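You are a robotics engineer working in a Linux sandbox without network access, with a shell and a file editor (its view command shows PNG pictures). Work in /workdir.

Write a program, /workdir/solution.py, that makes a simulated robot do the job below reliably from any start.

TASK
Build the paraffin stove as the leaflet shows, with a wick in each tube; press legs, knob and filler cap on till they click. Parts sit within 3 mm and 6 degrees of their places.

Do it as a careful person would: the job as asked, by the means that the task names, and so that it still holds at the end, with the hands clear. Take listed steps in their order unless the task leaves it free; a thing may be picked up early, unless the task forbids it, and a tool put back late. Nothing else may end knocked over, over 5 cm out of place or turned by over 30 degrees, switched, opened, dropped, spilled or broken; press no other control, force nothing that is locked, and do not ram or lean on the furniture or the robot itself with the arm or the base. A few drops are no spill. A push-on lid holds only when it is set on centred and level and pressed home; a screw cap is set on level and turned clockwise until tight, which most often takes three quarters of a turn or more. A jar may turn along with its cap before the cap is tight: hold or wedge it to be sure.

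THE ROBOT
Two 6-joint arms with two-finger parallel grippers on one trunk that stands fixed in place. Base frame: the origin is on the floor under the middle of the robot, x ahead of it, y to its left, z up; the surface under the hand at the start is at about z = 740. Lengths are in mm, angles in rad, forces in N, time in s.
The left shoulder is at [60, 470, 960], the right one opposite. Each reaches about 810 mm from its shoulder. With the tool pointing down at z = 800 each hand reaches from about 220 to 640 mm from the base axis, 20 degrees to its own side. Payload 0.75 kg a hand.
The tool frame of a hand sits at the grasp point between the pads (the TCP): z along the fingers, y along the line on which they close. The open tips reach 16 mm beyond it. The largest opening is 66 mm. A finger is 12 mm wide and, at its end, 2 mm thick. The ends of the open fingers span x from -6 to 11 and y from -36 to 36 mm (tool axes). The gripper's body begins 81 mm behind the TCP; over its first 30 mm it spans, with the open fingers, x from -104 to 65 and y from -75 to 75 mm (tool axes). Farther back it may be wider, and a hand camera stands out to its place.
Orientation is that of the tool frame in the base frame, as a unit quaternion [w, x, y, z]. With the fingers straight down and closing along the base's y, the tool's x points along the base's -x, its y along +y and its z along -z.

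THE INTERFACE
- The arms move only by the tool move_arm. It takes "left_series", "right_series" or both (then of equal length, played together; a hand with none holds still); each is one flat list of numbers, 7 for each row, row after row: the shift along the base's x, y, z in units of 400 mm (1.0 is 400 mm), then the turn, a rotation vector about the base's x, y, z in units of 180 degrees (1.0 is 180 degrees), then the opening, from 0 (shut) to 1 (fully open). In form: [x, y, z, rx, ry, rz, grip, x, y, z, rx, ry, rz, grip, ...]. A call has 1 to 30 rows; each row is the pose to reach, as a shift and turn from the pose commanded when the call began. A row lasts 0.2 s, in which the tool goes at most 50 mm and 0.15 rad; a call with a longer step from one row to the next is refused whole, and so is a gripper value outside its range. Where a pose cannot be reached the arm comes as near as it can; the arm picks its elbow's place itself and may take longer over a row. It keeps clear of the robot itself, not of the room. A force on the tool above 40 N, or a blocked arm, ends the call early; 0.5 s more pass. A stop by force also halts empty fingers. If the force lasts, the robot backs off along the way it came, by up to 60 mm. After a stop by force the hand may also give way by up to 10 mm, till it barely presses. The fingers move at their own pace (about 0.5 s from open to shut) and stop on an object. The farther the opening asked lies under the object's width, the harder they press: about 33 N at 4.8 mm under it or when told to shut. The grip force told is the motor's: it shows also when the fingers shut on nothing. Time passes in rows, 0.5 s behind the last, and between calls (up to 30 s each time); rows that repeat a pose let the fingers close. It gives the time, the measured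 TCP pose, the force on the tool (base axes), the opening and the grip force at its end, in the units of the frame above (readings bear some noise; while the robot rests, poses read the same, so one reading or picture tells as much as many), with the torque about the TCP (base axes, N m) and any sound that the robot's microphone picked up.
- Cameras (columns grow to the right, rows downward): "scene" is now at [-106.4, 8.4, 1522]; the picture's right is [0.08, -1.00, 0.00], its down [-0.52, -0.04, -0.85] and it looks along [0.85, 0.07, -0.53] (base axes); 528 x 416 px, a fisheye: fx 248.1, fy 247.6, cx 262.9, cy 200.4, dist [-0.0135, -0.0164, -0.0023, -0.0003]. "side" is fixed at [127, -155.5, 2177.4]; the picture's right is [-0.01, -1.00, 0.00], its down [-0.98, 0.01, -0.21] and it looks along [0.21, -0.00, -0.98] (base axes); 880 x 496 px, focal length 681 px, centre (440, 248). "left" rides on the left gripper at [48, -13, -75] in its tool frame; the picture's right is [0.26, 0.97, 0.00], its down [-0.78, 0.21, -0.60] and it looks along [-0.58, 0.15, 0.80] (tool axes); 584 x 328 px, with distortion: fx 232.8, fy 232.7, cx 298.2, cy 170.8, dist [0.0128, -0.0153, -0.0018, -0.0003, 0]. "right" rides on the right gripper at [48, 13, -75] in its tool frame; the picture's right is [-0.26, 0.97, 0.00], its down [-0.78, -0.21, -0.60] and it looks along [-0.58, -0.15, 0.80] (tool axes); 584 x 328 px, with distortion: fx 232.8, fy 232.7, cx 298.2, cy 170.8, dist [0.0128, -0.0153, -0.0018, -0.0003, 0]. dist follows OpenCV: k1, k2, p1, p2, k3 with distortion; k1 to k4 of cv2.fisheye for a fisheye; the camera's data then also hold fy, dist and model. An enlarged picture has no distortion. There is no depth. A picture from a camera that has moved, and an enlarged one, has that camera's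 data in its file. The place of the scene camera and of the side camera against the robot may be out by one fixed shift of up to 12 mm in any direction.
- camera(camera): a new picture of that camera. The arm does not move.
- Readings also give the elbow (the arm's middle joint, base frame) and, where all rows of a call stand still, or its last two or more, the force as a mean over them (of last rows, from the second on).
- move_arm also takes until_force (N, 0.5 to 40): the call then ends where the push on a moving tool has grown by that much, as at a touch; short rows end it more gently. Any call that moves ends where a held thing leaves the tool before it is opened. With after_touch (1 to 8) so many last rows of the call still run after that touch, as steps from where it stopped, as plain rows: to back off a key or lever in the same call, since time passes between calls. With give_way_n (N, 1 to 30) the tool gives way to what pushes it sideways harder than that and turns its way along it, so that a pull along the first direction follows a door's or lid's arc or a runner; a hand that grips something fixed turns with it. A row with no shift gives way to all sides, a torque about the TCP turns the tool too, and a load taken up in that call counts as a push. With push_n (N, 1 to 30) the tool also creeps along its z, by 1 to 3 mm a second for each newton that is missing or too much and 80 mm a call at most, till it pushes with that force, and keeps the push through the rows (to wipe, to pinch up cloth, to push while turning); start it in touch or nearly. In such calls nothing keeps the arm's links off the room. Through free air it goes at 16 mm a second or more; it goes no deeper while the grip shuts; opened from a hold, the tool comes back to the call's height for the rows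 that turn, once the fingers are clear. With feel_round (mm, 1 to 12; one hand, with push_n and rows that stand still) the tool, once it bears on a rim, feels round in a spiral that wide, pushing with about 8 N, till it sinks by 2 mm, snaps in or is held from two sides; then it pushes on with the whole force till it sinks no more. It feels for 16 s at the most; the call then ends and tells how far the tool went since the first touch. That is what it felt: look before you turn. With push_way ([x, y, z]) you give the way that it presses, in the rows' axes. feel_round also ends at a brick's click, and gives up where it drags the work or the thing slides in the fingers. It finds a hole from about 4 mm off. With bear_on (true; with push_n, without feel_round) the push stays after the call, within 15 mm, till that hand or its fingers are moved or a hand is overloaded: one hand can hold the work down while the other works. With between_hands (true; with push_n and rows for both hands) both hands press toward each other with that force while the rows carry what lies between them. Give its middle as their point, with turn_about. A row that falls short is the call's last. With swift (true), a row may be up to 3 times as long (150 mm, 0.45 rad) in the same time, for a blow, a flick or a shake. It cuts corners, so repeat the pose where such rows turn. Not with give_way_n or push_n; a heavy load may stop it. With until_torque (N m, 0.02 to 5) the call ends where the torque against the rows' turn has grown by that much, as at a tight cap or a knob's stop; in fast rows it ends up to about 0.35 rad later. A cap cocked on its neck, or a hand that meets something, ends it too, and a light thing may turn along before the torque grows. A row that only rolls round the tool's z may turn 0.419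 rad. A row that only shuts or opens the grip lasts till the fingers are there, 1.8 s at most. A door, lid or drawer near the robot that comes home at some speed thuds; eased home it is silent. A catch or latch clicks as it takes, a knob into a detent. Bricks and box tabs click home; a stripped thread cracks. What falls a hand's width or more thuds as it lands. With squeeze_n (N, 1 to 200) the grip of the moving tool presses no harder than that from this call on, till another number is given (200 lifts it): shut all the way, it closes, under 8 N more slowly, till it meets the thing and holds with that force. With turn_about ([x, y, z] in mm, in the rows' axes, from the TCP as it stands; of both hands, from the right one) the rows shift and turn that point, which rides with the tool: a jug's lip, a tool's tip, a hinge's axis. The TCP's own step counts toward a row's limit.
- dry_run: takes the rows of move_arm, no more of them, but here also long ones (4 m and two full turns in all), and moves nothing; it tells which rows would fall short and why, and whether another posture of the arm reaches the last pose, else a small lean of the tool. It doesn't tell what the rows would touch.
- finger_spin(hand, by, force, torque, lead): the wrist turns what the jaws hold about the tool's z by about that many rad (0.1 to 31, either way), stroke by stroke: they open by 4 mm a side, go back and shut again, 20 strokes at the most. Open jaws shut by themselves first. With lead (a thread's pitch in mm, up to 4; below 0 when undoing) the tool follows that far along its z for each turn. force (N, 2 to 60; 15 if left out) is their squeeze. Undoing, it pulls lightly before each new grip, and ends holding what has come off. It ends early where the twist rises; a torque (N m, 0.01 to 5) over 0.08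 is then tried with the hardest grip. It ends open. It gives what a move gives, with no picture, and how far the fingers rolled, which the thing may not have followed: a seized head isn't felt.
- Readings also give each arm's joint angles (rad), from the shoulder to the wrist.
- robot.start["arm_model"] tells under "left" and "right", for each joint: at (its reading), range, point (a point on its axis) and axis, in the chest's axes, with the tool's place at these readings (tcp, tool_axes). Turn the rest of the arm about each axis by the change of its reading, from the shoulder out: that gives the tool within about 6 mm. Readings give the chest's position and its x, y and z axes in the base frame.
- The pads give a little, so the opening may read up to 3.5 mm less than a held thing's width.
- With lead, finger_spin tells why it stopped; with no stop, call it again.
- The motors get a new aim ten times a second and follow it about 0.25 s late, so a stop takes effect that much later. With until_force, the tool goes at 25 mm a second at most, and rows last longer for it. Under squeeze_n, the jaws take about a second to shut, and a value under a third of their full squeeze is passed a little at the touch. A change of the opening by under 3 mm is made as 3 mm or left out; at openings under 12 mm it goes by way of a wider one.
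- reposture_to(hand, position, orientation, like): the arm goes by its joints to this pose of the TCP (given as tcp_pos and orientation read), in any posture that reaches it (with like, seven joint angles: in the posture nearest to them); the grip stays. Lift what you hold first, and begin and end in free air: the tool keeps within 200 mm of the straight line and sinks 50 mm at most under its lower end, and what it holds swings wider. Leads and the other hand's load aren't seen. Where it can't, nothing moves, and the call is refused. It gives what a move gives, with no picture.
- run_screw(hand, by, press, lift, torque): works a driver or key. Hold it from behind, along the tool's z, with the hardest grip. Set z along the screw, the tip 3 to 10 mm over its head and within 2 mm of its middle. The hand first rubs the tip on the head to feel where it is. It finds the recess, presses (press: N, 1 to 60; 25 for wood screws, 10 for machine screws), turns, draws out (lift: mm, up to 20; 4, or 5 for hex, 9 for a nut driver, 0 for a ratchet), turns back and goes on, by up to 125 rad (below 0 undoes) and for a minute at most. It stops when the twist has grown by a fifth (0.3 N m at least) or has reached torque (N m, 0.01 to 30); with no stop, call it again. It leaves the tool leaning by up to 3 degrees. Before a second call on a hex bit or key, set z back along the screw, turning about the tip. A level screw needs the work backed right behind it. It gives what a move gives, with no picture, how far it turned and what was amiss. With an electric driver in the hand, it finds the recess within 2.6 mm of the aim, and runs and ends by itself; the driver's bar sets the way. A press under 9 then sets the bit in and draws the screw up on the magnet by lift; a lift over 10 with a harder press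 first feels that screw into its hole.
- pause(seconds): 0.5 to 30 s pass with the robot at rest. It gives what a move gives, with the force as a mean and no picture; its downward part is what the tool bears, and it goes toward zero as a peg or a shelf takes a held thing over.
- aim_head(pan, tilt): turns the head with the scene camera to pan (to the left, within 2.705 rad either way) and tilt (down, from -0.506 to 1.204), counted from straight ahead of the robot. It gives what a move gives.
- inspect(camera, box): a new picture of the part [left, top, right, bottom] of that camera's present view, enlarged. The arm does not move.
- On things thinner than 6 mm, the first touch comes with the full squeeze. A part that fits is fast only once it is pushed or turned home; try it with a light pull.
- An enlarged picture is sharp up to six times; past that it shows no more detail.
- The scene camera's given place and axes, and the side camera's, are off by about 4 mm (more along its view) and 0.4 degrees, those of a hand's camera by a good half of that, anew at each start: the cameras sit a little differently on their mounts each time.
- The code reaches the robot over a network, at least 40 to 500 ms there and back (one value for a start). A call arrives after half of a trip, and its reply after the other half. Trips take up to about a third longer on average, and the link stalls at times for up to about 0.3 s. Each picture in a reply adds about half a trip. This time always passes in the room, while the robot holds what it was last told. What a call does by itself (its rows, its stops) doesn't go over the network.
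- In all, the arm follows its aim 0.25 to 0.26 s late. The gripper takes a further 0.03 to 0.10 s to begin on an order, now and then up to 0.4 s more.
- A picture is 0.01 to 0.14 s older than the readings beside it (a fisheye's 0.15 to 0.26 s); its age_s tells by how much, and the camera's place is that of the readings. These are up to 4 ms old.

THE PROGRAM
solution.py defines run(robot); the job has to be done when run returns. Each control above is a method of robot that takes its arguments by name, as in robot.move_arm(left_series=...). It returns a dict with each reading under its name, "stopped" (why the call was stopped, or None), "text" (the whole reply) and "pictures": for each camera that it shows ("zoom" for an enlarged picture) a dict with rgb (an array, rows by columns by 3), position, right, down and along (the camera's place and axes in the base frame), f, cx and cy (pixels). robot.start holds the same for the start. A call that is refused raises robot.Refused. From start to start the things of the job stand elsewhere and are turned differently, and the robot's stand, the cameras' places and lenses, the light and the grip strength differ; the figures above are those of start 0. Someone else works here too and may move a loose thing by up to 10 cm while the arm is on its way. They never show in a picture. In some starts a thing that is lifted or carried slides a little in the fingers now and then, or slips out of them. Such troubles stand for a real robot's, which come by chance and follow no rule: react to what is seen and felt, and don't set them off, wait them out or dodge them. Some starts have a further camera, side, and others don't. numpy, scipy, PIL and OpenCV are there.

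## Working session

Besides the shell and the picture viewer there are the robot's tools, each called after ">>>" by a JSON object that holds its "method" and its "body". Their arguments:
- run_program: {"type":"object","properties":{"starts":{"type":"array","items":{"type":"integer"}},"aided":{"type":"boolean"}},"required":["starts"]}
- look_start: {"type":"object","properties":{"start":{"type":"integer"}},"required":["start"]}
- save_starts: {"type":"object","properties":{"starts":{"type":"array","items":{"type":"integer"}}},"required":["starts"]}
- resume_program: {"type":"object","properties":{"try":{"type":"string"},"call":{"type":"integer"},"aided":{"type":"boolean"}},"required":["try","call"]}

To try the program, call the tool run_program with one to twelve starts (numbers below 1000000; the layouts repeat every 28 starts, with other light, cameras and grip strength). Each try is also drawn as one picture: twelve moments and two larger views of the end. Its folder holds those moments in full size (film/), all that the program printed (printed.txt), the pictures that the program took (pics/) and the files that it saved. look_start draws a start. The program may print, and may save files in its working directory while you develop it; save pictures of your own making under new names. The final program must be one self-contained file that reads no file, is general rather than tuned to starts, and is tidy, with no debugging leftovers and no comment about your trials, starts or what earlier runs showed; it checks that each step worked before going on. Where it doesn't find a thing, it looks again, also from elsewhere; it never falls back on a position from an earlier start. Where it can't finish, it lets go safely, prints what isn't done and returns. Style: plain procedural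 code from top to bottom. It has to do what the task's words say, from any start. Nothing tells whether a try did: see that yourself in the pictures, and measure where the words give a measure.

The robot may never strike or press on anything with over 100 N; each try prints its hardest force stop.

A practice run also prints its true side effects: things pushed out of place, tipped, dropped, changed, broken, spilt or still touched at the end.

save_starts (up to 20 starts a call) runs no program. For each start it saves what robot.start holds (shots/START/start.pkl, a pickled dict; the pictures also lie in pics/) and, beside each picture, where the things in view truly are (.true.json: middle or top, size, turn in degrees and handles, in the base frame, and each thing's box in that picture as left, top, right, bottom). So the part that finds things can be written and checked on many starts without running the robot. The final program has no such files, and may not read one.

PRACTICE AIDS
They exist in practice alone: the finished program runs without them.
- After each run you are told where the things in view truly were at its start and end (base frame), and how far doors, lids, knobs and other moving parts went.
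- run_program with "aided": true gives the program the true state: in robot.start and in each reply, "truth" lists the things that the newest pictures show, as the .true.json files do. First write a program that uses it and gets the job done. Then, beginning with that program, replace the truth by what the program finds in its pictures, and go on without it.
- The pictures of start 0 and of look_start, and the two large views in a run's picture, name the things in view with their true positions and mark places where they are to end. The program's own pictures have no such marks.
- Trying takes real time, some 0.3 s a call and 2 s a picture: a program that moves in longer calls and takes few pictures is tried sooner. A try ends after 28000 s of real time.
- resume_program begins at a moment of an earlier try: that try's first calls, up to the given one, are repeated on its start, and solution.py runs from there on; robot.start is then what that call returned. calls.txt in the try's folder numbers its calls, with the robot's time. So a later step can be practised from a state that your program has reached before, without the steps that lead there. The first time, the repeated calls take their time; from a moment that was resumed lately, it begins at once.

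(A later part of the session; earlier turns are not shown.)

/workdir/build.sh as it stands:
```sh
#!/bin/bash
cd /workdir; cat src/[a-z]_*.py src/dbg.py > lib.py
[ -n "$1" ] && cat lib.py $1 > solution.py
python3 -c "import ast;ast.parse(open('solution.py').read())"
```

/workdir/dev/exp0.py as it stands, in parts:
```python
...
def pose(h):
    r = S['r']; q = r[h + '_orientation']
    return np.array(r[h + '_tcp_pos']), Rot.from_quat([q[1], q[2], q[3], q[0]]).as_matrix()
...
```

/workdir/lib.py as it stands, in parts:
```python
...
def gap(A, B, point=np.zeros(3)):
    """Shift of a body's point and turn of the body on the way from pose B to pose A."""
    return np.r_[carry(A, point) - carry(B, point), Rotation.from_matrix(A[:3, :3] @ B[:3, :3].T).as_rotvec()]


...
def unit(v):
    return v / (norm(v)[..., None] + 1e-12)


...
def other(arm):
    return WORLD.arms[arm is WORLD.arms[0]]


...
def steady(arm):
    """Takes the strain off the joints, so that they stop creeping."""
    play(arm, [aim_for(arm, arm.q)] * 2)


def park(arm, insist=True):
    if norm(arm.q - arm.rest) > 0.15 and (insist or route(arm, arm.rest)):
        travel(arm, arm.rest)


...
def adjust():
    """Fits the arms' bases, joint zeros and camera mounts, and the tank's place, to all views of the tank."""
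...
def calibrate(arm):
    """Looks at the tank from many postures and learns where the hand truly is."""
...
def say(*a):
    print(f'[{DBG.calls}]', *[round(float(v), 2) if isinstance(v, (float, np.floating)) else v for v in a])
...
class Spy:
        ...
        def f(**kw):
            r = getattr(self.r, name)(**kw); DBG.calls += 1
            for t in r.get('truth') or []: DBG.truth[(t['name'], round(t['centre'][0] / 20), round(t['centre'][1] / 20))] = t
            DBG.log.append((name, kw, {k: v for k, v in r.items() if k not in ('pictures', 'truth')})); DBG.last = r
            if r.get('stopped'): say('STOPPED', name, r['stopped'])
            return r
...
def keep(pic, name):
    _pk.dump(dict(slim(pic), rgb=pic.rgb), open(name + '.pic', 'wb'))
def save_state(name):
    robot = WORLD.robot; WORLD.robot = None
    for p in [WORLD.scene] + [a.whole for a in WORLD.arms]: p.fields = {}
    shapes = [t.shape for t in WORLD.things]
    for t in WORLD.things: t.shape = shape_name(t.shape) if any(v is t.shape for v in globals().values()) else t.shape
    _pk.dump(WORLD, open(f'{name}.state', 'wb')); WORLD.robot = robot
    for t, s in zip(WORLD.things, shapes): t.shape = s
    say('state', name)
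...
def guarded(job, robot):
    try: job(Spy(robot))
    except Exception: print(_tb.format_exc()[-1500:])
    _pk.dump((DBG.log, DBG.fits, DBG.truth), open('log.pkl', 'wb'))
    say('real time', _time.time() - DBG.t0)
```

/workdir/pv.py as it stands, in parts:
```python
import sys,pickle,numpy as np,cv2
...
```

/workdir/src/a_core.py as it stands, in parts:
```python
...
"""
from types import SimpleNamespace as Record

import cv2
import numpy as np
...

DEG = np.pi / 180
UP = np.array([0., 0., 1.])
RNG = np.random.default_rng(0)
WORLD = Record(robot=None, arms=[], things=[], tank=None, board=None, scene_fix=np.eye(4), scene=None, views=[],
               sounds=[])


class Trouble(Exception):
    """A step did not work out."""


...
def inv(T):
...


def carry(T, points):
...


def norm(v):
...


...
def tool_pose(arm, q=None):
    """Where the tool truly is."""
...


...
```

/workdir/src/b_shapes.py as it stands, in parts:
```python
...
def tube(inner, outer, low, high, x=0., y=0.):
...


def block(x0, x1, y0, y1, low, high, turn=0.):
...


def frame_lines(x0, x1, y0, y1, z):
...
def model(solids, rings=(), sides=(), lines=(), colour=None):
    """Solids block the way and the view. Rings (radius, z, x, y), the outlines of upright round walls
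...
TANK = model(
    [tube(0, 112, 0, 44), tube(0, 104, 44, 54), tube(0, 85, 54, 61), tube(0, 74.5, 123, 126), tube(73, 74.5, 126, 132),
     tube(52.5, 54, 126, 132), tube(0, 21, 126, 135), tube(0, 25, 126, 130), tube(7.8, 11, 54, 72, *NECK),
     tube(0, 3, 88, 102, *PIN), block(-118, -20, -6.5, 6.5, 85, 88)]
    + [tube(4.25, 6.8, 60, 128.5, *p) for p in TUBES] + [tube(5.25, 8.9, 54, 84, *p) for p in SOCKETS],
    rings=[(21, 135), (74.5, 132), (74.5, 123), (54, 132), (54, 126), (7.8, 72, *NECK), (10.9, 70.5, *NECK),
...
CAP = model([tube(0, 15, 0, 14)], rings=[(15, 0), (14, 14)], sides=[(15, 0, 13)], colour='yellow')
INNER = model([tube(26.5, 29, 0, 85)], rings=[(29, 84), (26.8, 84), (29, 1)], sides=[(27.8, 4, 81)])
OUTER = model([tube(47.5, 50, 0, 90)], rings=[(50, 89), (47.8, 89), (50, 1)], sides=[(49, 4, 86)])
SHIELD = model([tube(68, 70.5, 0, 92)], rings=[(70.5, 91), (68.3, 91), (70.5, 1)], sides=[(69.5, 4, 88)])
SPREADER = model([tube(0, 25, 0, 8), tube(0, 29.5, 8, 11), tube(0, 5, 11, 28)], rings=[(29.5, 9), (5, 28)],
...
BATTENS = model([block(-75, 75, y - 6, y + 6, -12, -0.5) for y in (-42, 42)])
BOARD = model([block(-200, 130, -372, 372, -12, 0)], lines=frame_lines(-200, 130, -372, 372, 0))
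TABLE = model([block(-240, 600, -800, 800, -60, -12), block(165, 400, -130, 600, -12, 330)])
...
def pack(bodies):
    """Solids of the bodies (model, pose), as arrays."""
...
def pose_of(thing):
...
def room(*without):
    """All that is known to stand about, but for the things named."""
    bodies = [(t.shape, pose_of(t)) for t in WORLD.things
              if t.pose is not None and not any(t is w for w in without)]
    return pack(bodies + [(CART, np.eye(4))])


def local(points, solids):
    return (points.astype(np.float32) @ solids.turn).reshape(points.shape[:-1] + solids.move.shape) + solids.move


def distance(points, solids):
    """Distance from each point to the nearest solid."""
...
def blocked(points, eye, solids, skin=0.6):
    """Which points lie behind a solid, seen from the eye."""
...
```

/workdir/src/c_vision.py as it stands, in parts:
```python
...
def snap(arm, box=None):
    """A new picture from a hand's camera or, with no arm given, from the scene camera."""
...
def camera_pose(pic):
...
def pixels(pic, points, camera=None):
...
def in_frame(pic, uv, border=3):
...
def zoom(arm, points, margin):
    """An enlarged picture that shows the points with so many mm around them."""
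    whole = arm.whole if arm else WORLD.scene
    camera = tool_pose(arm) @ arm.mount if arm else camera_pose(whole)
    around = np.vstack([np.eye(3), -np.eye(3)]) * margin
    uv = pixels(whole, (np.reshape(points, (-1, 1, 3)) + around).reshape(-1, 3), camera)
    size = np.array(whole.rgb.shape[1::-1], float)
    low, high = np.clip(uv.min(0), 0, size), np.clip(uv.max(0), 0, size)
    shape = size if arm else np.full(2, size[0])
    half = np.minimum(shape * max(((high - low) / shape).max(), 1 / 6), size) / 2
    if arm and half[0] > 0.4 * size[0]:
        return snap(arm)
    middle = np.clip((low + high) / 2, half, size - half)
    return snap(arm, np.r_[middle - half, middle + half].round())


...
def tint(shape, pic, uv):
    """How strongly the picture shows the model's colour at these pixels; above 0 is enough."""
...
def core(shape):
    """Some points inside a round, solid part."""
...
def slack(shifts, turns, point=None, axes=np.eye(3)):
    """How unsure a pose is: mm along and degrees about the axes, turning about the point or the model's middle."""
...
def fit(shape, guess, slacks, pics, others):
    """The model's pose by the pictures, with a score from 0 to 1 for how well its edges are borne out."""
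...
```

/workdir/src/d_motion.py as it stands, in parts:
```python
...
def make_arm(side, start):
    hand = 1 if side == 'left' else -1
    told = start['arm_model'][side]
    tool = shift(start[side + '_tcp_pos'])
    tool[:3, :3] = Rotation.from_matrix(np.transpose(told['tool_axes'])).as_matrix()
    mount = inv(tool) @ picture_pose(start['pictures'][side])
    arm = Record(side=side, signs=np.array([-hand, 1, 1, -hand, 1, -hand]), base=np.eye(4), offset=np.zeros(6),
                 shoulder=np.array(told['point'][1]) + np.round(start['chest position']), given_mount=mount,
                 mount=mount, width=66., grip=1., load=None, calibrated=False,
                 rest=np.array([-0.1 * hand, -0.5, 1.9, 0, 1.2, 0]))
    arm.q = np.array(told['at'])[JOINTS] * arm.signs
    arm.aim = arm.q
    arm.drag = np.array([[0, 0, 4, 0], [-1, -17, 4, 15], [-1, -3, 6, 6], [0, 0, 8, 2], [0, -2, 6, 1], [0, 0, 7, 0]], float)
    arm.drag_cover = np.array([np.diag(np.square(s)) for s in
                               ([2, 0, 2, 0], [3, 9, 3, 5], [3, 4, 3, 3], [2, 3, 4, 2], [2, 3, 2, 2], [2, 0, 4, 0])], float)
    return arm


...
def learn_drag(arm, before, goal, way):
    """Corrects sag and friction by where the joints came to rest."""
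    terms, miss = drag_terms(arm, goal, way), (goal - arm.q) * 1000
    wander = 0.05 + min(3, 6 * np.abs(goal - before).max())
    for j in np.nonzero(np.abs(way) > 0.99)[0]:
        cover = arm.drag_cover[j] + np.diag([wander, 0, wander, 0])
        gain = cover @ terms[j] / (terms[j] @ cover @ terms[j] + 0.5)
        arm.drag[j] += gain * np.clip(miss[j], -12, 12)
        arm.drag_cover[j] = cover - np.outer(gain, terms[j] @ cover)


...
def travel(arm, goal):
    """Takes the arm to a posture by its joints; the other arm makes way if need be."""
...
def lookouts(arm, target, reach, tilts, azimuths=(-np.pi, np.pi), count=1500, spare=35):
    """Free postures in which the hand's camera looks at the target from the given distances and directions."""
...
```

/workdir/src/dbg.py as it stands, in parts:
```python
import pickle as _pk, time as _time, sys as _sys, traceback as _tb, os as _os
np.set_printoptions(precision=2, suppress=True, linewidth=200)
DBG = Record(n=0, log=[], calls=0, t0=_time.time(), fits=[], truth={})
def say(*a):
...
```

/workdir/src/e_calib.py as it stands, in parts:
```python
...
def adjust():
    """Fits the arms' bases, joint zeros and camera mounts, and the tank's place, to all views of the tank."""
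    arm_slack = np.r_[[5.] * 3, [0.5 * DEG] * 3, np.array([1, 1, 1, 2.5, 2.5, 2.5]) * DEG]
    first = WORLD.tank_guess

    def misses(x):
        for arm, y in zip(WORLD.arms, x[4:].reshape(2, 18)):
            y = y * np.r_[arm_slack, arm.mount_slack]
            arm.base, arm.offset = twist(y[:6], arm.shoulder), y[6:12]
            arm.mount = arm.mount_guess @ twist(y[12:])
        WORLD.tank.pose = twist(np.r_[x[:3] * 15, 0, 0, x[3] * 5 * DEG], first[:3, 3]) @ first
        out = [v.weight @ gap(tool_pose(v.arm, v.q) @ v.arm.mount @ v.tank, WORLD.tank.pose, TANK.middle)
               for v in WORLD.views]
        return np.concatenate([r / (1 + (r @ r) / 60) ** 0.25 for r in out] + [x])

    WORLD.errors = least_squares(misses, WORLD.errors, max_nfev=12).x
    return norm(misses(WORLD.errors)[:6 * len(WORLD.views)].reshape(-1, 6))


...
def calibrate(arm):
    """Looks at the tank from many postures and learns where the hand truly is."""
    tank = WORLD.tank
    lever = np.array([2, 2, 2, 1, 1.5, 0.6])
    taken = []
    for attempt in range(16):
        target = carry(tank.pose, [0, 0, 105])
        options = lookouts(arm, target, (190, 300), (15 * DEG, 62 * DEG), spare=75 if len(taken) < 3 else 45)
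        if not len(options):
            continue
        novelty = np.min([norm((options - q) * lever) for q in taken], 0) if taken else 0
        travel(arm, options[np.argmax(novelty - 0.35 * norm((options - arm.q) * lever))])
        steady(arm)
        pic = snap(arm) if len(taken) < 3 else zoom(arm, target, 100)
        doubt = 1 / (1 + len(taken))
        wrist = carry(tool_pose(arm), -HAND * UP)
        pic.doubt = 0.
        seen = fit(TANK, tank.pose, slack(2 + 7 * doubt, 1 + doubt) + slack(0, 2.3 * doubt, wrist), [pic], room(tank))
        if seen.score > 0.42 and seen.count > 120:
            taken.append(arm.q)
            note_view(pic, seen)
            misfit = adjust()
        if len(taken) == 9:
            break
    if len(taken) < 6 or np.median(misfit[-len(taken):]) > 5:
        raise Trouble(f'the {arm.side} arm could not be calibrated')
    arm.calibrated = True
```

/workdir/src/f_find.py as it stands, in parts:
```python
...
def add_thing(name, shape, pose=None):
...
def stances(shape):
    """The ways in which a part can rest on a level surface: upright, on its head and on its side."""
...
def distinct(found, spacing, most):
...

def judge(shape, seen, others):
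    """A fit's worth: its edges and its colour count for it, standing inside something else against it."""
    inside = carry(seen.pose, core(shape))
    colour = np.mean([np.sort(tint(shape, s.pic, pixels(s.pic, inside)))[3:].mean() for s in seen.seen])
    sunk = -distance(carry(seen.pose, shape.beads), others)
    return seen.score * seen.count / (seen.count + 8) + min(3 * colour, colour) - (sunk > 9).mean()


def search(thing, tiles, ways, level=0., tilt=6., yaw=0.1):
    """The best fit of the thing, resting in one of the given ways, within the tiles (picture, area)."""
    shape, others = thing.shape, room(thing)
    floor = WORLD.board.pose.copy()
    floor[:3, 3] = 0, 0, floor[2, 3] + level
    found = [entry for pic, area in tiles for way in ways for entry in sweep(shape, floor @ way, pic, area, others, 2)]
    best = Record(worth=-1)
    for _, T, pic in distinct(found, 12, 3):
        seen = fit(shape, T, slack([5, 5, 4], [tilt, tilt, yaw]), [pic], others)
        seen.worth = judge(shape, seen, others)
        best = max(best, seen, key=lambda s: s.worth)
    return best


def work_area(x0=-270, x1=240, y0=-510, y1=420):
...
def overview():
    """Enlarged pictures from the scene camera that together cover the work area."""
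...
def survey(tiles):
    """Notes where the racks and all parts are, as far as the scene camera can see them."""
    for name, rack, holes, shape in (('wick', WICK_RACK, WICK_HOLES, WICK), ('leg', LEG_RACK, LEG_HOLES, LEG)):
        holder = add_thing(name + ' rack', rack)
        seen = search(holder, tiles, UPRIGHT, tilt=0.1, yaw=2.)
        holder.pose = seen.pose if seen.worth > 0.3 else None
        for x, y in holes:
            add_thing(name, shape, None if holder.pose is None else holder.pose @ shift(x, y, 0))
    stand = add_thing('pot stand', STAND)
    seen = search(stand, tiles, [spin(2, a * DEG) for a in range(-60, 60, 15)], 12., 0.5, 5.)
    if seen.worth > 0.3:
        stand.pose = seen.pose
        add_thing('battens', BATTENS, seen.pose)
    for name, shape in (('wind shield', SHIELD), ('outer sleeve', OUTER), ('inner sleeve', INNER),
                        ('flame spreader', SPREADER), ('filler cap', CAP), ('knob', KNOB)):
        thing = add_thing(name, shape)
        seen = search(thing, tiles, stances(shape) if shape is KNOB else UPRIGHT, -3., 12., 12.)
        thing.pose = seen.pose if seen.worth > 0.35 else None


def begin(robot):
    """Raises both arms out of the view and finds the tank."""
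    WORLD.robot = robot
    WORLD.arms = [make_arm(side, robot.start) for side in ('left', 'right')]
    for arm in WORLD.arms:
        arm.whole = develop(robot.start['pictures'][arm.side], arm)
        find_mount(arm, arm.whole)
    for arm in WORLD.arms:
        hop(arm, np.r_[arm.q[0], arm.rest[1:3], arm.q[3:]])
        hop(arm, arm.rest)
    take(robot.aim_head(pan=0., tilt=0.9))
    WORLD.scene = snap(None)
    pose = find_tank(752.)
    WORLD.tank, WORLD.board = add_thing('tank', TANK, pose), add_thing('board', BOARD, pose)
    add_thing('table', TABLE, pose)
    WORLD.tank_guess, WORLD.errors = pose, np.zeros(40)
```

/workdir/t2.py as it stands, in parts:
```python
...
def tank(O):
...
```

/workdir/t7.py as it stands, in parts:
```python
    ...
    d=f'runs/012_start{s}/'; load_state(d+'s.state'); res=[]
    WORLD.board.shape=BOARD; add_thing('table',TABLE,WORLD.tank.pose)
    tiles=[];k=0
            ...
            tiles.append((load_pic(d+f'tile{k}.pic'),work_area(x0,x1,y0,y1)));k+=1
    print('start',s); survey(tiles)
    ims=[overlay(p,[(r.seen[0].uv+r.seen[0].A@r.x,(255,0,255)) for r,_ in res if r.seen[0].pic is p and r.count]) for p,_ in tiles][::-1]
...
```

View /workdir/pics/s20.png

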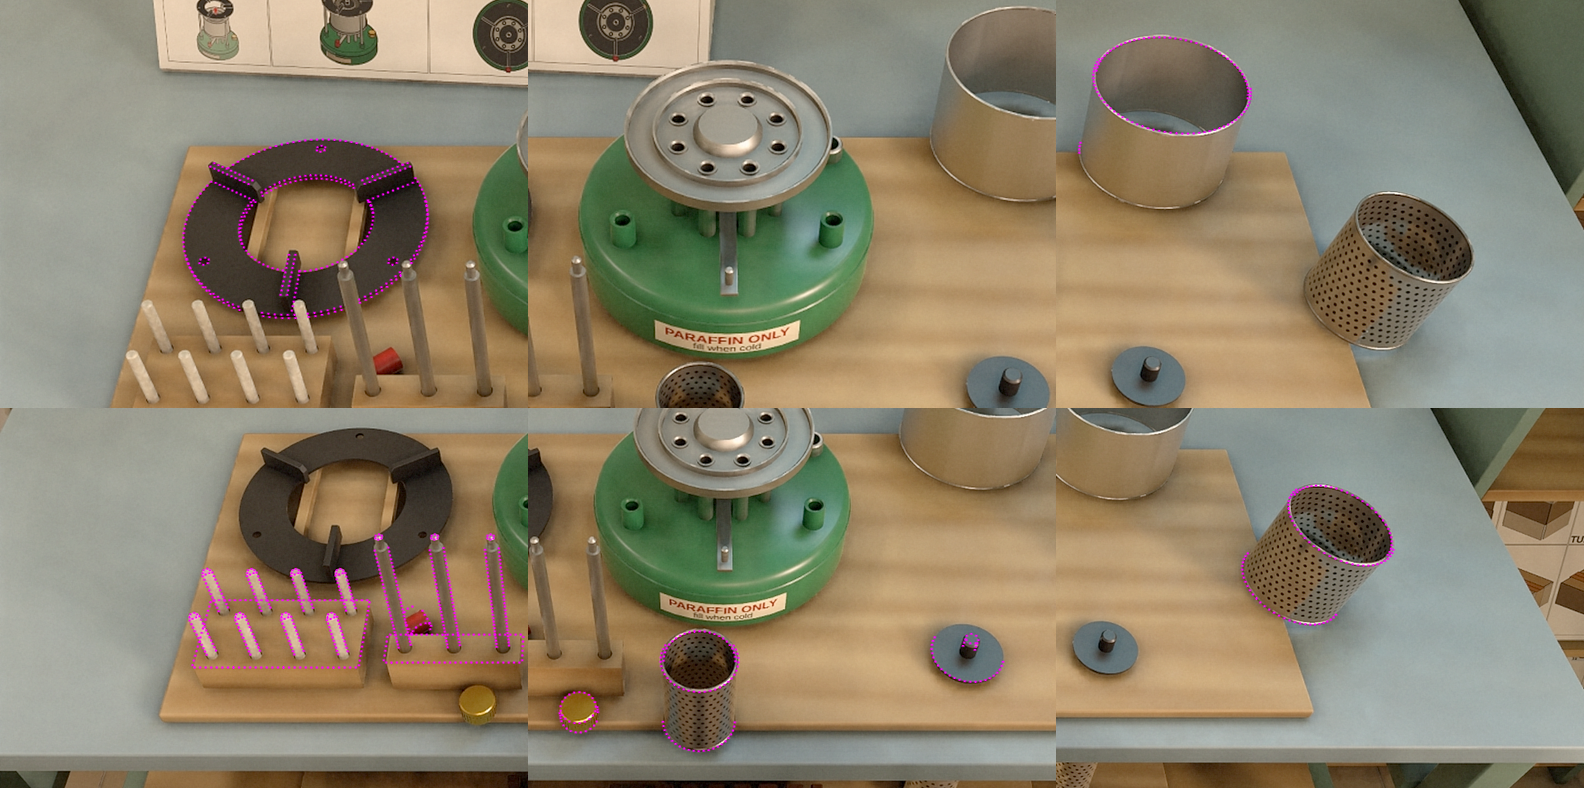

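```bash
cd /workdir; python3 - <<'E'
s=open('src/b_shapes.py').read()
s=s.replace('''def local(points''','''def screens(*without):
    """What may stand in the way of a view."""
    return room(WORLD.board, WORLD.table, *without)


def local(points''')
s=s.replace("INNER = model([tube(26.5, 29, 0, 85)]","INNER = model([tube(27, 28.2, 0, 85)]").replace("tube(47.5, 50, 0, 90)","tube(48, 49.2, 0, 90)").replace("tube(68, 70.5, 0, 92)","tube(68.5, 69.7, 0, 92)")
open('src/b_shapes.py','w').write(s)
s=open('src/a_core.py').read()
s=s.replace("board=None, ","board=None, table=None, ")
open('src/a_core.py','w').write(s)
s=open('src/c_vision.py').read()
s=s.replace('''    if arm and half[0] > 0.4 * size[0]:
        return snap(arm)
''','')
s=s.replace("max(((high - low) / shape).max(), 1 / 6), size) / 2","np.clip(((high - low) / shape).max(), 1 / 6, 0.9), size) / 2")
open('src/c_vision.py','w').write(s)

s=open('src/f_find.py').read()
s=s.replace('''    add_thing('table', TABLE, pose)''','''    WORLD.table = add_thing('table', TABLE, pose)''')
s=s.replace('''def judge(shape, seen, others):
    """A fit's worth: its edges and its colour count for it, standing inside something else against it."""
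    inside = carry(seen.pose, core(shape))
    colour = np.mean([np.sort(tint(shape, s.pic, pixels(s.pic, inside)))[3:].mean() for s in seen.seen])
    sunk = -distance(carry(seen.pose, shape.beads), others)
    return seen.score * seen.count / (seen.count + 8) + min(3 * colour, colour) - (sunk > 9).mean()
''','''def judge(shape, seen):
    """A fit's worth by its edges and its colour."""
    inside = carry(seen.pose, core(shape))
    colour = np.mean([np.sort(tint(shape, s.pic, pixels(s.pic, inside)))[3:].mean() for s in seen.seen])
    return seen.score * seen.count / (seen.count + 8) + min(3 * colour, colour)


def vacant(points, *without):
    """Which points lie outside the big round things."""
    free = np.ones(points.shape[:-1], bool)
    for t in WORLD.things:
        if t.pose is not None and not t.arm and t.shape in (TANK, INNER, OUTER, SHIELD) and not any(t is w for w in without):
            p = carry(inv(t.pose), points)
            free &= (norm(p[..., :2]) > min(t.shape.radius, 105)) | (p[..., 2] > t.shape.height)
    return free
''')
s=s.replace('''    shape, others = thing.shape, room(thing)
''','''    shape, others = thing.shape, screens(thing)
''')
s=s.replace('''floor @ way, pic, area, others, 2)]
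    best = Record(worth=-1)
    for _, T, pic in distinct(found, 12, 3):''','''floor @ way, pic, area, others, 4)]
    best = Record(worth=-1)
    for _, T, pic in distinct([f for f in found if vacant(carry(f[1], shape.middle), thing)], 12, 4):''')
s=s.replace("judge(shape, seen, others)","judge(shape, seen)")
s=s.replace('''    for name, rack, holes''','''    WORLD.board.pose = fit(BOARD, WORLD.board.pose, slack([8, 8, 0.1], [0.01, 0.01, 1]), [pic for pic, _ in tiles],
                           screens()).pose
    for name, rack, holes''')
s=s.replace('''def begin(robot):''','''def visible(points, pic, camera, others):
    ahead = carry(inv(camera), points)[:, 2] > 40
    return ahead & in_frame(pic, pixels(pic, points, camera), 15) & ~blocked(points, camera[:3, 3], others)


def scout(thing, ways):
    """Searches with the hands' cameras, first where the scene camera cannot see."""
    x0, x1, y0, y1 = work_area(x1=200)
    spots = np.array([(x, y, WORLD.board.pose[2, 3] + 8) for x in np.arange(x0 + 30, x1, 18) for y in np.arange(y0, y1, 18)])
    others = screens(thing)
    spots = spots[vacant(spots, thing) & (distance(spots, others) > 6)]
    weights = np.where(blocked(spots, camera_pose(WORLD.scene)[:3, 3], others), 1, 0.03)
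    weights *= np.where(spots[:, 0] < WORLD.tank.pose[0, 3] + 70, 1, 0.1)
    for _ in range(8):
        options = []
        for target in RNG.choice(spots, 10, p=weights / weights.sum()):
            for arm in [a for a in WORLD.arms if not a.load]:
                for q in lookouts(arm, target, (230, 340), (0, 40 * DEG), count=150, spare=60)[:3]:
                    camera = tool_pose(arm, q) @ arm.mount
                    shown = visible(spots, arm.whole, camera, others) & (norm(spots - target) < 170)
                    options.append((weights[shown].sum(), arm, q, shown))
        if not options:
            continue
        _, arm, q, shown = max(options, key=lambda o: o[0])
        travel(arm, q)
        low, high = spots[shown].min(0), spots[shown].max(0)
        seen = search(thing, [(zoom(arm, spots[shown], 20), (low[0] - 9, high[0] + 9, low[1] - 9, high[1] + 9))], ways,
                      -3., 12., 12.)
        if seen.worth > 0.4:
            return seen.pose
        weights[shown] *= 0.02
    raise Trouble(f'the {thing.name} was not found')


def begin(robot):''')
open('src/f_find.py','w').write(s)

s=open('src/e_calib.py').read()
s=s.replace('''    first = WORLD.tank_guess
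''','''    first, before = WORLD.tank_guess, WORLD.tank.pose
''')
s=s.replace('''    return norm(misses(WORLD.errors)[:6 * len(WORLD.views)].reshape(-1, 6))
''','''    misfit = norm(misses(WORLD.errors)[:6 * len(WORLD.views)].reshape(-1, 6))
    change = WORLD.tank.pose @ inv(before)
    WORLD.scene_fix = change @ WORLD.scene_fix
    for thing in WORLD.things:
        if thing.pose is not None and thing is not WORLD.tank:
            thing.pose = change @ thing.pose
    return misfit
''')
s=s.replace("pic = snap(arm) if len(taken) < 3 else zoom(arm, target, 100)\n        doubt = 1 / (1 + len(taken))","doubt = 1 / (1 + len(taken))\n        pic = zoom(arm, target, 90 + 30 * doubt)")
s=s.replace("[pic], room(tank))","[pic], screens(tank))")
open('src/e_calib.py','w').write(s)

s=open('src/d_motion.py').read()
s=s.replace('''        gain = cover @ terms[j] / (terms[j] @ cover @ terms[j] + 0.5)
        arm.drag[j] += gain * np.clip(miss[j], -12, 12)
''','''        gain = cover @ terms[j] / (terms[j] @ cover @ terms[j] + (1, 2, 2, 40, 12, 40)[j])
        arm.drag[j] += gain * np.clip(miss[j], -12, 12)
        arm.drag[j, 2:] = np.maximum(arm.drag[j, 2:], 0)
''')
s=s.replace("[[0, 0, 4, 0], [-1, -17, 4, 15], [-1, -3, 6, 6], [0, 0, 8, 2], [0, -2, 6, 1], [0, 0, 7, 0]]","[[0, 0, 3.5, 0], [-2, -21, 4, 16], [-2, -5, 5, 5], [0, 0, 5, 1], [0, -2, 5, 0], [0, 0, 6, 0]]")
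open('src/d_motion.py','w').write(s)
E
sed -i 's/WORLD.board.shape=BOARD; add_thing/WORLD.board.shape=BOARD; WORLD.table=add_thing/' t7.py; sed -i "s/print('start',s); survey(tiles)/print('start',s); survey(tiles); print('   board',gap(WORLD.board.pose,WORLD.tank.pose))/" t7.py
./build.sh; python3 t7.py 0 1 4 11 21 23 27 | cut -c1-100
```

```text
start 0Traceback (most recent call last):
  File "/workdir/t7.py", line 19, in <module>
    print('start',s); survey(tiles); print('   board',gap(WORLD.board.pose,WORLD.tank.pose))
                      ~~~~~~^^^^^^^
  File "/workdir/lib.py", line 994, in survey
    seen = search(holder, tiles, UPRIGHT, tilt=0.1, yaw=2.)
  File "/workdir/t7.py", line 6, in srch
    t=time.time(); r=_s(thing,*a,**k); print(f'   {thing.name:15s} worth {r.worth:.2f} n {getattr(r,"count",0)} t {time.time()-t:.1f}',end=' ')
                     ~~^^^^^^^^^^^^^^
  File "/workdir/lib.py", line 951, in search
    for _, T, pic in distinct([f for f in found if vacant(carry(f[1], shape.middle), thing)], 12, 4):
                                                   ~~~~~~^^^^^^^^^^^^^^^^^^^^^^^^^^^^^^^^^^
  File "/workdir/lib.py", line 938, in vacant
    if t.pose is not None and not t.arm and t.shape in (TANK, INNER, OUTER, SHIELD) and not any(t is w for w in without):
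                                            ^^^^^^^^^^^^^^^^^^^^^^^^^^^^^^^^^^^^^^^
ValueError: The truth value of an array with more than one element is ambiguous. Use a.any() or a.all()
```

```bash
cd /workdir; python3 - <<'E'
s=open('src/a_core.py').read()
s=s.replace("from types import SimpleNamespace as Record\n\n","")
s=s.replace('''DEG = np.pi / 180
''','''
class Record:
    """A bundle of named values."""

    def __init__(self, **values):
        vars(self).update(values)


class Trouble(Exception):
    """A step did not work out."""


DEG = np.pi / 180
''')
s=s.replace('''               sounds=[])


class Trouble(Exception):
    """A step did not work out."""
''','''               sounds=[])
''')
open('src/a_core.py','w').write(s)
s=open('src/b_shapes.py').read()
s=s.replace('''    bodies = [(t.shape, pose_of(t)) for t in WORLD.things
              if t.pose is not None and not any(t is w for w in without)]''','''    bodies = [(t.shape, pose_of(t)) for t in WORLD.things if t.pose is not None and t not in without]''')
open('src/b_shapes.py','w').write(s)
s=open('src/f_find.py').read()
s=s.replace("not any(t is w for w in without)","t not in without")
open('src/f_find.py','w').write(s)
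s=open('src/dbg.py').read()
s=s.replace("import pickle as _pk,","import pickle as _pickle, types as _types,")
s=s.replace("DBG = Record(",'''class _P(_pickle.Pickler):
    def reducer_override(self, o):
        return (_types.SimpleNamespace, (), dict(vars(o))) if type(o) is Record else NotImplemented
class _U(_pickle.Unpickler):
    def find_class(self, m, n): return Record if n == 'SimpleNamespace' else super().find_class(m, n)
class _pk:
    dump = staticmethod(lambda o, f: (_P(f).dump(o), f.close()))
    load = staticmethod(lambda f: _U(f).load())
DBG = Record(''')
open('src/dbg.py','w').write(s)
E
./build.sh; python3 t7.py 0 1 4 11 21 23 27 | cut -c1-100
```

```text
start 0
   wick rack       worth 0.72 n 336 t 0.8 [-143.  281.   13.] [-0.  0.  1.] 0
   leg rack        worth 0.69 n 264 t 0.6 [-164.  136.   17.] [-0.  0.  1.] 0
   pot stand       worth 0.69 n 387 t 5.0 [ 26. 254.  20.] [-0.  0.  1.] 0
   wind shield     worth 0.81 n 187 t 0.6 [  98. -297.   44.] [ 0.02 -0.01  1.  ] 0
   outer sleeve    worth 0.84 n 145 t 0.5 [ -81. -325.   40.] [0. 0. 1.] 0
   inner sleeve    worth 0.89 n 85 t 0.4 [ -64. -178.   36.] [ 0.05 -0.02  1.  ] 0
   flame spreader  worth 0.61 n 34 t 0.2 [-158. -201.   12.] [0. 0. 1.] 0
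   filler cap      worth 0.76 n 33 t 0.4 [-220.  100.    6.] [-0.44  0.09  0.9 ] 0
   knob            worth 0.70 n 22 t 5.5 [-228.  -29.    5.] [0.42 0.9  0.04] 73
   board [-4.94  6.18 -0.   -0.    0.    0.  ]
start 1
   wick rack       worth 0.67 n 312 t 0.7 [-141.  281.   14.] [0. 0. 1.] 0
   leg rack        worth 0.63 n 256 t 0.7 [-164.  135.   18.] [-0. -0.  1.] 0
   pot stand       worth 0.68 n 368 t 5.1 [ 26. 255.  22.] [0. 0. 1.] 0
   wind shield     worth 0.87 n 222 t 0.7 [ 134. -256.   45.] [ 0.02 -0.01  1.  ] 0
   outer sleeve    worth 0.78 n 171 t 0.6 [ -76. -343.   42.] [0. 0. 1.] 0
   inner sleeve    worth 0.82 n 94 t 0.4 [ -67. -176.   39.] [ 0.01 -0.01  1.  ] 0
   flame spreader  worth 0.63 n 38 t 0.3 [-157. -201.   12.] [-0.03 -0.    1.  ] 0
   filler cap      worth 0.96 n 40 t 0.4 [-186.  -16.    4.] [-0.04 -0.02  1.  ] 0
   knob            worth 0.64 n 25 t 5.5 [-181.   49.    5.] [-0.99  0.11 -0.04] -5
   board [-10.76   7.18  -0.01   0.     0.     0.  ]
start 4
   wick rack       worth 0.65 n 318 t 0.7 [-143.  281.   15.] [0. 0. 1.] 0
   leg rack        worth 0.58 n 262 t 0.7 [-167.  134.   20.] [-0. -0.  1.] 0
   pot stand       worth 0.68 n 387 t 5.1 [ 23. 255.  23.] [-0.01 -0.    1.  ] 0
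   wind shield     worth 0.86 n 231 t 0.7 [  93. -235.   44.] [ 0.03 -0.01  1.  ] 0
   outer sleeve    worth 0.78 n 144 t 0.6 [-122. -395.   41.] [ 0.02 -0.25  0.97] 0
   inner sleeve    worth 0.88 n 90 t 0.5 [ -66. -177.   38.] [ 0.01 -0.01  1.  ] 0
   flame spreader  worth 0.59 n 37 t 0.2 [-158. -202.   12.] [-0.01  0.01  1.  ] 0
   filler cap      worth 0.86 n 39 t 0.4 [-198.  -62.    4.] [-0.01 -0.04  1.  ] 0
   knob            worth 0.78 n 21 t 5.9 [-164. -116.   10.] [ 0.11 -0.04 -0.99] 0
   board [-4.95  6.49 -0.    0.    0.    0.  ]
start 11
   wick rack       worth 0.71 n 312 t 0.7 [-142.  282.   14.] [-0.  0.  1.] 0
   leg rack        worth 0.68 n 247 t 0.7 [-165.  136.   18.] [-0.  0.  1.] 0
   pot stand       worth 0.73 n 353 t 5.6 [ 25. 255.  22.] [-0.  0.  1.] 0
   wind shield     worth 0.87 n 235 t 0.7 [ 102. -305.   44.] [0. 0. 1.] 0
   outer sleeve    worth 0.86 n 175 t 0.6 [-158. -357.   42.] [ 0. -0.  1.] 0
   inner sleeve    worth 0.87 n 93 t 0.5 [ -66. -177.   38.] [ 0.01 -0.    1.  ] 0
   flame spreader  worth 0.60 n 37 t 0.2 [-171. -200.   12.] [-0.02  0.01  1.  ] 0
   filler cap      worth 0.85 n 39 t 0.4 [-201.   -9.    4.] [ 0.   -0.03  1.  ] 0
   knob            worth 0.00 n 0 t 6.0 [ 35. 167.   6.] [-0.07  1.   -0.  ] -73
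   board [ 4.18  7.32 -0.01 -0.   -0.    0.  ]
start 21
   wick rack       worth 0.65 n 292 t 0.8 [-142.  281.   14.] [-0.  0.  1.] 0
   leg rack        worth 0.68 n 240 t 0.7 [-162.  137.   16.] [-0. -0.  1.] 0
   pot stand       worth 0.66 n 375 t 5.9 [ 26. 255.  22.] [-0.  0.  1.] 0
   wind shield     worth 0.84 n 242 t 0.8 [ 117. -242.   43.] [0. 0. 1.] 0
   outer sleeve    worth 0.85 n 179 t 0.6 [-108. -351.   41.] [ 0.   -0.01  1.  ] 0
   inner sleeve    worth 0.85 n 95 t 0.5 [ -81. -192.   36.] [ 0.01 -0.    1.  ] 0
   flame spreader  worth 0.50 n 34 t 0.3 [231. 146.  13.] [-0.24  0.13  0.96] -1
   filler cap      worth 0.83 n 39 t 0.5 [-190.  -20.    4.] [-0.03 -0.02  1.  ] 0
   knob            worth 0.00 n 0 t 6.7 [-230. -147.    6.] [ 0.12  0.99 -0.  ] -142
   board [ 3.98  6.42 -0.   -0.    0.    0.  ]
start 23
   wick rack       worth 0.69 n 292 t 0.8 [-143.  281.   15.] [-0.  0.  1.] 0
   leg rack        worth 0.67 n 240 t 0.8 [-162.  136.   17.] [-0. -0.  1.] 0
   pot stand       worth 0.71 n 329 t 5.8 [ 24. 254.  23.] [0. 0. 1.] 0
   wind shield     worth 0.88 n 238 t 0.7 [ 136. -238.   43.] [0. 0. 1.] 0
   outer sleeve    worth 0.84 n 174 t 0.6 [ -71. -370.   42.] [ 0. -0.  1.] 0
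   inner sleeve    worth 0.86 n 93 t 0.5 [ -67. -176.   39.] [ 0.02 -0.    1.  ] 0
   flame spreader  worth 0.64 n 37 t 0.2 [-157. -201.   12.] [-0.05  0.01  1.  ] 0
   filler cap      worth 0.75 n 35 t 0.4 [-223.  148.    5.] [-0.19  0.03  0.98] 0
   knob            worth 0.00 n 0 t 6.5 [-157. -159.    8.] [0. 0. 1.] 0
   board [-4.87  7.04 -0.   -0.    0.    0.  ]
start 27
   wick rack       worth 0.68 n 290 t 0.7 [-143.  281.   17.] [ 0. -0.  1.] 0
   leg rack        worth 0.63 n 167 t 0.7 [-164.  134.   18.] [ 0. -0.  1.] 0
   pot stand       worth 0.66 n 367 t 5.1 [ 24. 256.  23.] [ 0.01 -0.    1.  ] 0
   wind shield     worth 0.89 n 240 t 0.7 [ 121. -254.   41.] [ 0.01 -0.01  1.  ] 0
   outer sleeve    worth 0.84 n 184 t 0.6 [ -95. -366.   40.] [ 0.01 -0.01  1.  ] 0
   inner sleeve    worth 0.85 n 95 t 0.4 [ -67. -175.   38.] [ 0.01 -0.01  1.  ] 0
   flame spreader  worth 0.62 n 38 t 0.2 [-158. -201.   11.] [-0.06  0.01  1.  ] 0
   filler cap      worth 0.85 n 33 t 0.4 [-219.   71.    6.] [-0.42 -0.16  0.89] -1
   knob            worth 0.66 n 24 t 5.8 [-225. -291.    7.] [0.61 0.79 0.08] 52
   board [-5.95  8.22 -0.    0.    0.   -0.  ]
```

```bash
cd /workdir; python3 - <<'E'
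s=open('src/b_shapes.py').read()
s=s.replace("model([block(-200, 130, -372, 372, -12, 0)], lines=frame_lines(-200, 130, -372, 372, 0))","model([block(-205, 135, -375, 379, -12, 0)], lines=frame_lines(-205, 135, -375, 379, 0))")
open('src/b_shapes.py','w').write(s)
s=open('src/f_find.py').read()
s=s.replace('''    """Which points lie outside the big round things."""
    free = np.ones(points.shape[:-1], bool)
''','''    """Which points lie in front of the leaflet and outside the big round things."""
    free = distance(points, pack([(TABLE, WORLD.table.pose)])) > 0
''')
open('src/f_find.py','w').write(s)
E
cat > dev/e4.py <<'E'
def named(n): return [t for t in WORLD.things if t.name == n]
def job(robot):
    DBG.quiet = True
    begin(robot); survey(overview())
    for t in WORLD.things[3:]:
        if t.name not in ('wick', 'leg'): say(t.name, None if t.pose is None else carry(t.pose, t.shape.middle))
    DBG.quiet = False
    for arm in WORLD.arms:
        calibrate(arm); park(arm)
        say(arm.side, 'off', arm.offset / DEG, 'base', gap(arm.base, np.eye(4), arm.shoulder) * [1, 1, 1, 57, 57, 57], 'mount', gap(arm.mount, arm.mount_guess)[:3])
    say('misfit', adjust(), WORLD.tank.pose[:3, 3])
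    save_state('cal')
    DBG.quiet = True
    for t in WORLD.things:
        if t.pose is None: t.pose = scout(t, stances(t.shape)); say('scouted', t.name, t.pose[:3, 3], t.pose[:3, 2])
    save_state('found')
    for name in ('knob', 'filler cap', 'flame spreader', 'inner sleeve', 'outer sleeve', 'pot stand', 'leg rack'):
        t = named(name)[0]; target = carry(t.pose, t.shape.middle)
        arm = WORLD.arms[int(target[1] < 0)]; park(other(arm)); taken = []
        for k in range(4):
            r = 110 + 1.3 * t.shape.radius
            qs = lookouts(arm, target, (r, r + 70), (5 * DEG, 80 * DEG), count=4000, spare=25)
            eyes = (tool_pose(arm, qs) @ arm.mount)[:, :3, 3]
            ok = np.array([not blocked(target[None], e, screens(t))[0] for e in eyes]); qs, eyes = qs[ok], eyes[ok]
            d = unit(eyes - target)
            i = np.argmax(np.min([norm(d - e) for e in taken], 0)) if taken else np.argmin(d[:, 2])
            taken.append(d[i]); travel(arm, qs[i]); steady(arm)
            keep(zoom(arm, carry(t.pose, t.shape.beads), 12), name.replace(' ', '_') + str(k))
def run(robot): guarded(job, robot)
E
./build.sh dev/e4.py
```

```text
(no output)
```

>>> {"method": "run_program", "body": {"starts": [11], "aided": true}}

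```text
start 11: the program ran to its end; ended at 392 s after 262 calls; force stops 0; side effects: none; picture: runs/013_start11/film.png
truly, at the start (base frame, mm): stove tank middle [480.0, -20.0, 819.0], turned -90.0 degrees; glass fibre wick middle [318.0, 315.0, 793.0], turned -90.0 degrees; glass fibre wick middle [318.0, 279.0, 793.0], turned -90.0 degrees; glass fibre wick middle [318.0, 243.0, 793.0], turned -90.0 degrees; glass fibre wick middle [318.0, 207.0, 793.0], turned -90.0 degrees; glass fibre wick middle [363.0, 315.0, 793.0], turned -90.0 degrees; glass fibre wick middle [363.0, 279.0, 793.0], turned -90.0 degrees; glass fibre wick middle [363.0, 243.0, 793.0], turned -90.0 degrees; glass fibre wick middle [363.0, 207.0, 793.0], turned -90.0 degrees; inner sleeve middle [413.0, -195.0, 794.0], turned -90.0 degrees; outer sleeve middle [323.0, -374.0, 797.0], turned -140.0 degrees; wind shield middle [582.0, -323.0, 798.0], turned -105.0 degrees; flame spreader middle [310.0, -219.0, 766.0], turned -168.0 degrees; pot stand middle [508.0, 235.0, 775.0], turned -90.0 degrees; stove leg middle [318.0, 155.0, 840.0], turned -90.0 degrees; stove leg middle [318.0, 115.0, 840.0], turned -90.0 degrees
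truly, at the end (base frame, mm): stove tank middle [480.0, -20.0, 819.0], turned -90.0 degrees; glass fibre wick middle [318.0, 315.0, 793.0], turned -90.0 degrees; glass fibre wick middle [318.0, 279.0, 793.0], turned -90.0 degrees; glass fibre wick middle [318.0, 243.0, 793.0], turned -90.0 degrees; glass fibre wick middle [318.0, 207.0, 793.0], turned -90.0 degrees; glass fibre wick middle [363.0, 315.0, 793.0], turned -90.0 degrees; glass fibre wick middle [363.0, 279.0, 793.0], turned -90.0 degrees; glass fibre wick middle [363.0, 243.0, 793.0], turned -90.0 degrees; glass fibre wick middle [363.0, 207.0, 793.0], turned -90.0 degrees; inner sleeve middle [413.0, -195.0, 794.0], turned -90.0 degrees; outer sleeve middle [323.0, -374.0, 797.0], turned -140.0 degrees; wind shield middle [582.0, -323.0, 798.0], turned -105.0 degrees; flame spreader middle [310.0, -219.0, 766.0], turned -168.0 degrees; pot stand middle [508.0, 235.0, 775.0], turned -90.0 degrees; stove leg middle [318.0, 155.0, 840.0], turned -90.0 degrees; stove leg middle [318.0, 115.0, 840.0], turned -90.0 degrees
] sc 0.76 n 497 [ 1.38 -1.87  2.68] [0.01 0.13 0.17]
[37]   fit4 TANK [37] sc 0.71 n 524 [ 0.4  -1.7  -0.19] [-0.16 -0.1  -0.27]
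[44]   fit5 TANK [44] sc 0.71 n 468 [ 0.25 -0.07 -0.7 ] [-0.03 -0.06  0.02]
[50]   fit6 TANK [50] sc 0.83 n 461 [-0.4  -0.15  0.08] [-0.02  0.09 -0.22]
[56]   fit7 TANK [56] sc 0.82 n 545 [-0.14  0.85 -0.18] [ 0.12 -0.12 -0.  ]
[62]   fit8 TANK [62] sc 0.79 n 480 [ 0.24 -0.65  0.55] [ 0.01 -0.02  0.01]
[67]   fit9 TANK [67] sc 0.78 n 473 [ 0.8   0.02 -0.04] [ 0.03 -0.19  0.02]
[69] left off [ 0.12  0.43  0.06  2.87  2.51 -1.05] base [ 1.03 -0.66 -0.45  0.24 -0.34  0.03] mount [-0.49  0.01 -0.04]
[72]   fit10 TANK [72] sc 0.70 n 462 [ 3.87 -8.05  1.18] [-0.21 -1.45 -1.78]
[76]   fit11 TANK [76] sc 0.67 n 474 [ 0.79 -2.91  1.94] [-0.55 -0.46 -0.54]
[81]   fit12 TANK [81] sc 0.73 n 422 [ 0.13 -1.91  0.35] [-0.65  0.04 -0.65]
[88]   fit13 TANK [88] sc 0.74 n 455 [-0.47 -0.03  0.06] [-0.09 -0.01 -0.12]
[92]   fit14 TANK [92] sc 0.66 n 487 [0.4  0.67 0.01] [ 0.26 -0.04  0.18]
[96]   fit15 TANK [96] sc 0.68 n 498 [ 0.21 -0.04  0.35] [ 0.07 -0.08  0.07]
[102]   fit16 TANK [102] sc 0.74 n 463 [0.09 0.16 0.12] [-0.01  0.24 -0.1 ]
[108]   fit17 TANK [108] sc 0.67 n 493 [0.87 0.06 0.13] [ 0.25 -0.33 -0.16]
[114]   fit18 TANK [114] sc 0.67 n 482 [0.85 0.09 0.13] [ 0.11 -0.27 -0.19]
[116] right off [ 0.04 -0.57 -0.02  1.03  1.9  -0.52] base [ 1.74 -0.58 -0.45 -0.18  0.42  0.01] mount [-0.08  0.01  0.09]
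[116] misfit [1.52 2.13 2.12 1.22 1.88 1.73 2.35 1.6  1.93 2.44 0.97 2.94 2.72 2.09 1.33 2.15 1.2  2.03] [476.22 -16.72 751.03]
[116] state cal
[123] scouted knob [ 492.54 -206.32  755.07] [-0.99  0.08  0.12]
[123] state found
Traceback (most recent call last):
  File "solution.py", line 1138, in guarded
    try: job(Spy(robot))
         ~~~^^^^^^^^^^^^
  File "solution.py", line 1167, in job
    i = np.argmax(np.min([norm(d - e) for e in taken], 0)) if taken else np.argmin(d[:, 2])
                                                                         ~~~~~~~~~^^^^^^^^^
ValueError: attempt to get argmin of an empty sequence

[262] real time 370.66
```

```bash
cd /workdir; ls runs/013_start11/*.pic | tr '\n' ' '; python3 pv.py 3 1 runs/013_start11/{knob,filler_cap,flame_spreader}{0,1,2,3}.pic
```

```text
runs/013_start11/filler_cap0.pic runs/013_start11/filler_cap1.pic runs/013_start11/filler_cap2.pic runs/013_start11/filler_cap3.pic runs/013_start11/flame_spreader0.pic runs/013_start11/flame_spreader1.pic runs/013_start11/flame_spreader2.pic runs/013_start11/flame_spreader3.pic runs/013_start11/inner_sleeve0.pic runs/013_start11/inner_sleeve1.pic runs/013_start11/inner_sleeve2.pic runs/013_start11/inner_sleeve3.pic runs/013_start11/knob0.pic runs/013_start11/knob1.pic runs/013_start11/knob2.pic runs/013_start11/knob3.pic runs/013_start11/outer_sleeve0.pic runs/013_start11/outer_sleeve1.pic runs/013_start11/outer_sleeve2.pic runs/013_start11/outer_sleeve3.pic runs/013_start11/p102.pic runs/013_start11/p108.pic runs/013_start11/p114.pic runs/013_start11/p17.pic runs/013_start11/p23.pic runs/013_start11/p30.pic runs/013_start11/p37.pic runs/013_start11/p44.pic runs/013_start11/p50.pic runs/013_start11/p56.pic runs/013_start11/p62.pic runs/013_start11/p67.pic runs/013_start11/p72.pic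 runs/013_start11/p76.pic runs/013_start11/p81.pic runs/013_start11/p88.pic runs/013_start11/p92.pic runs/013_start11/p96.pic runs/013_start11/pot_stand0.pic runs/013_start11/pot_stand1.pic runs/013_start11/pot_stand2.pic runs/013_start11/pot_stand3.pic 327 584
```

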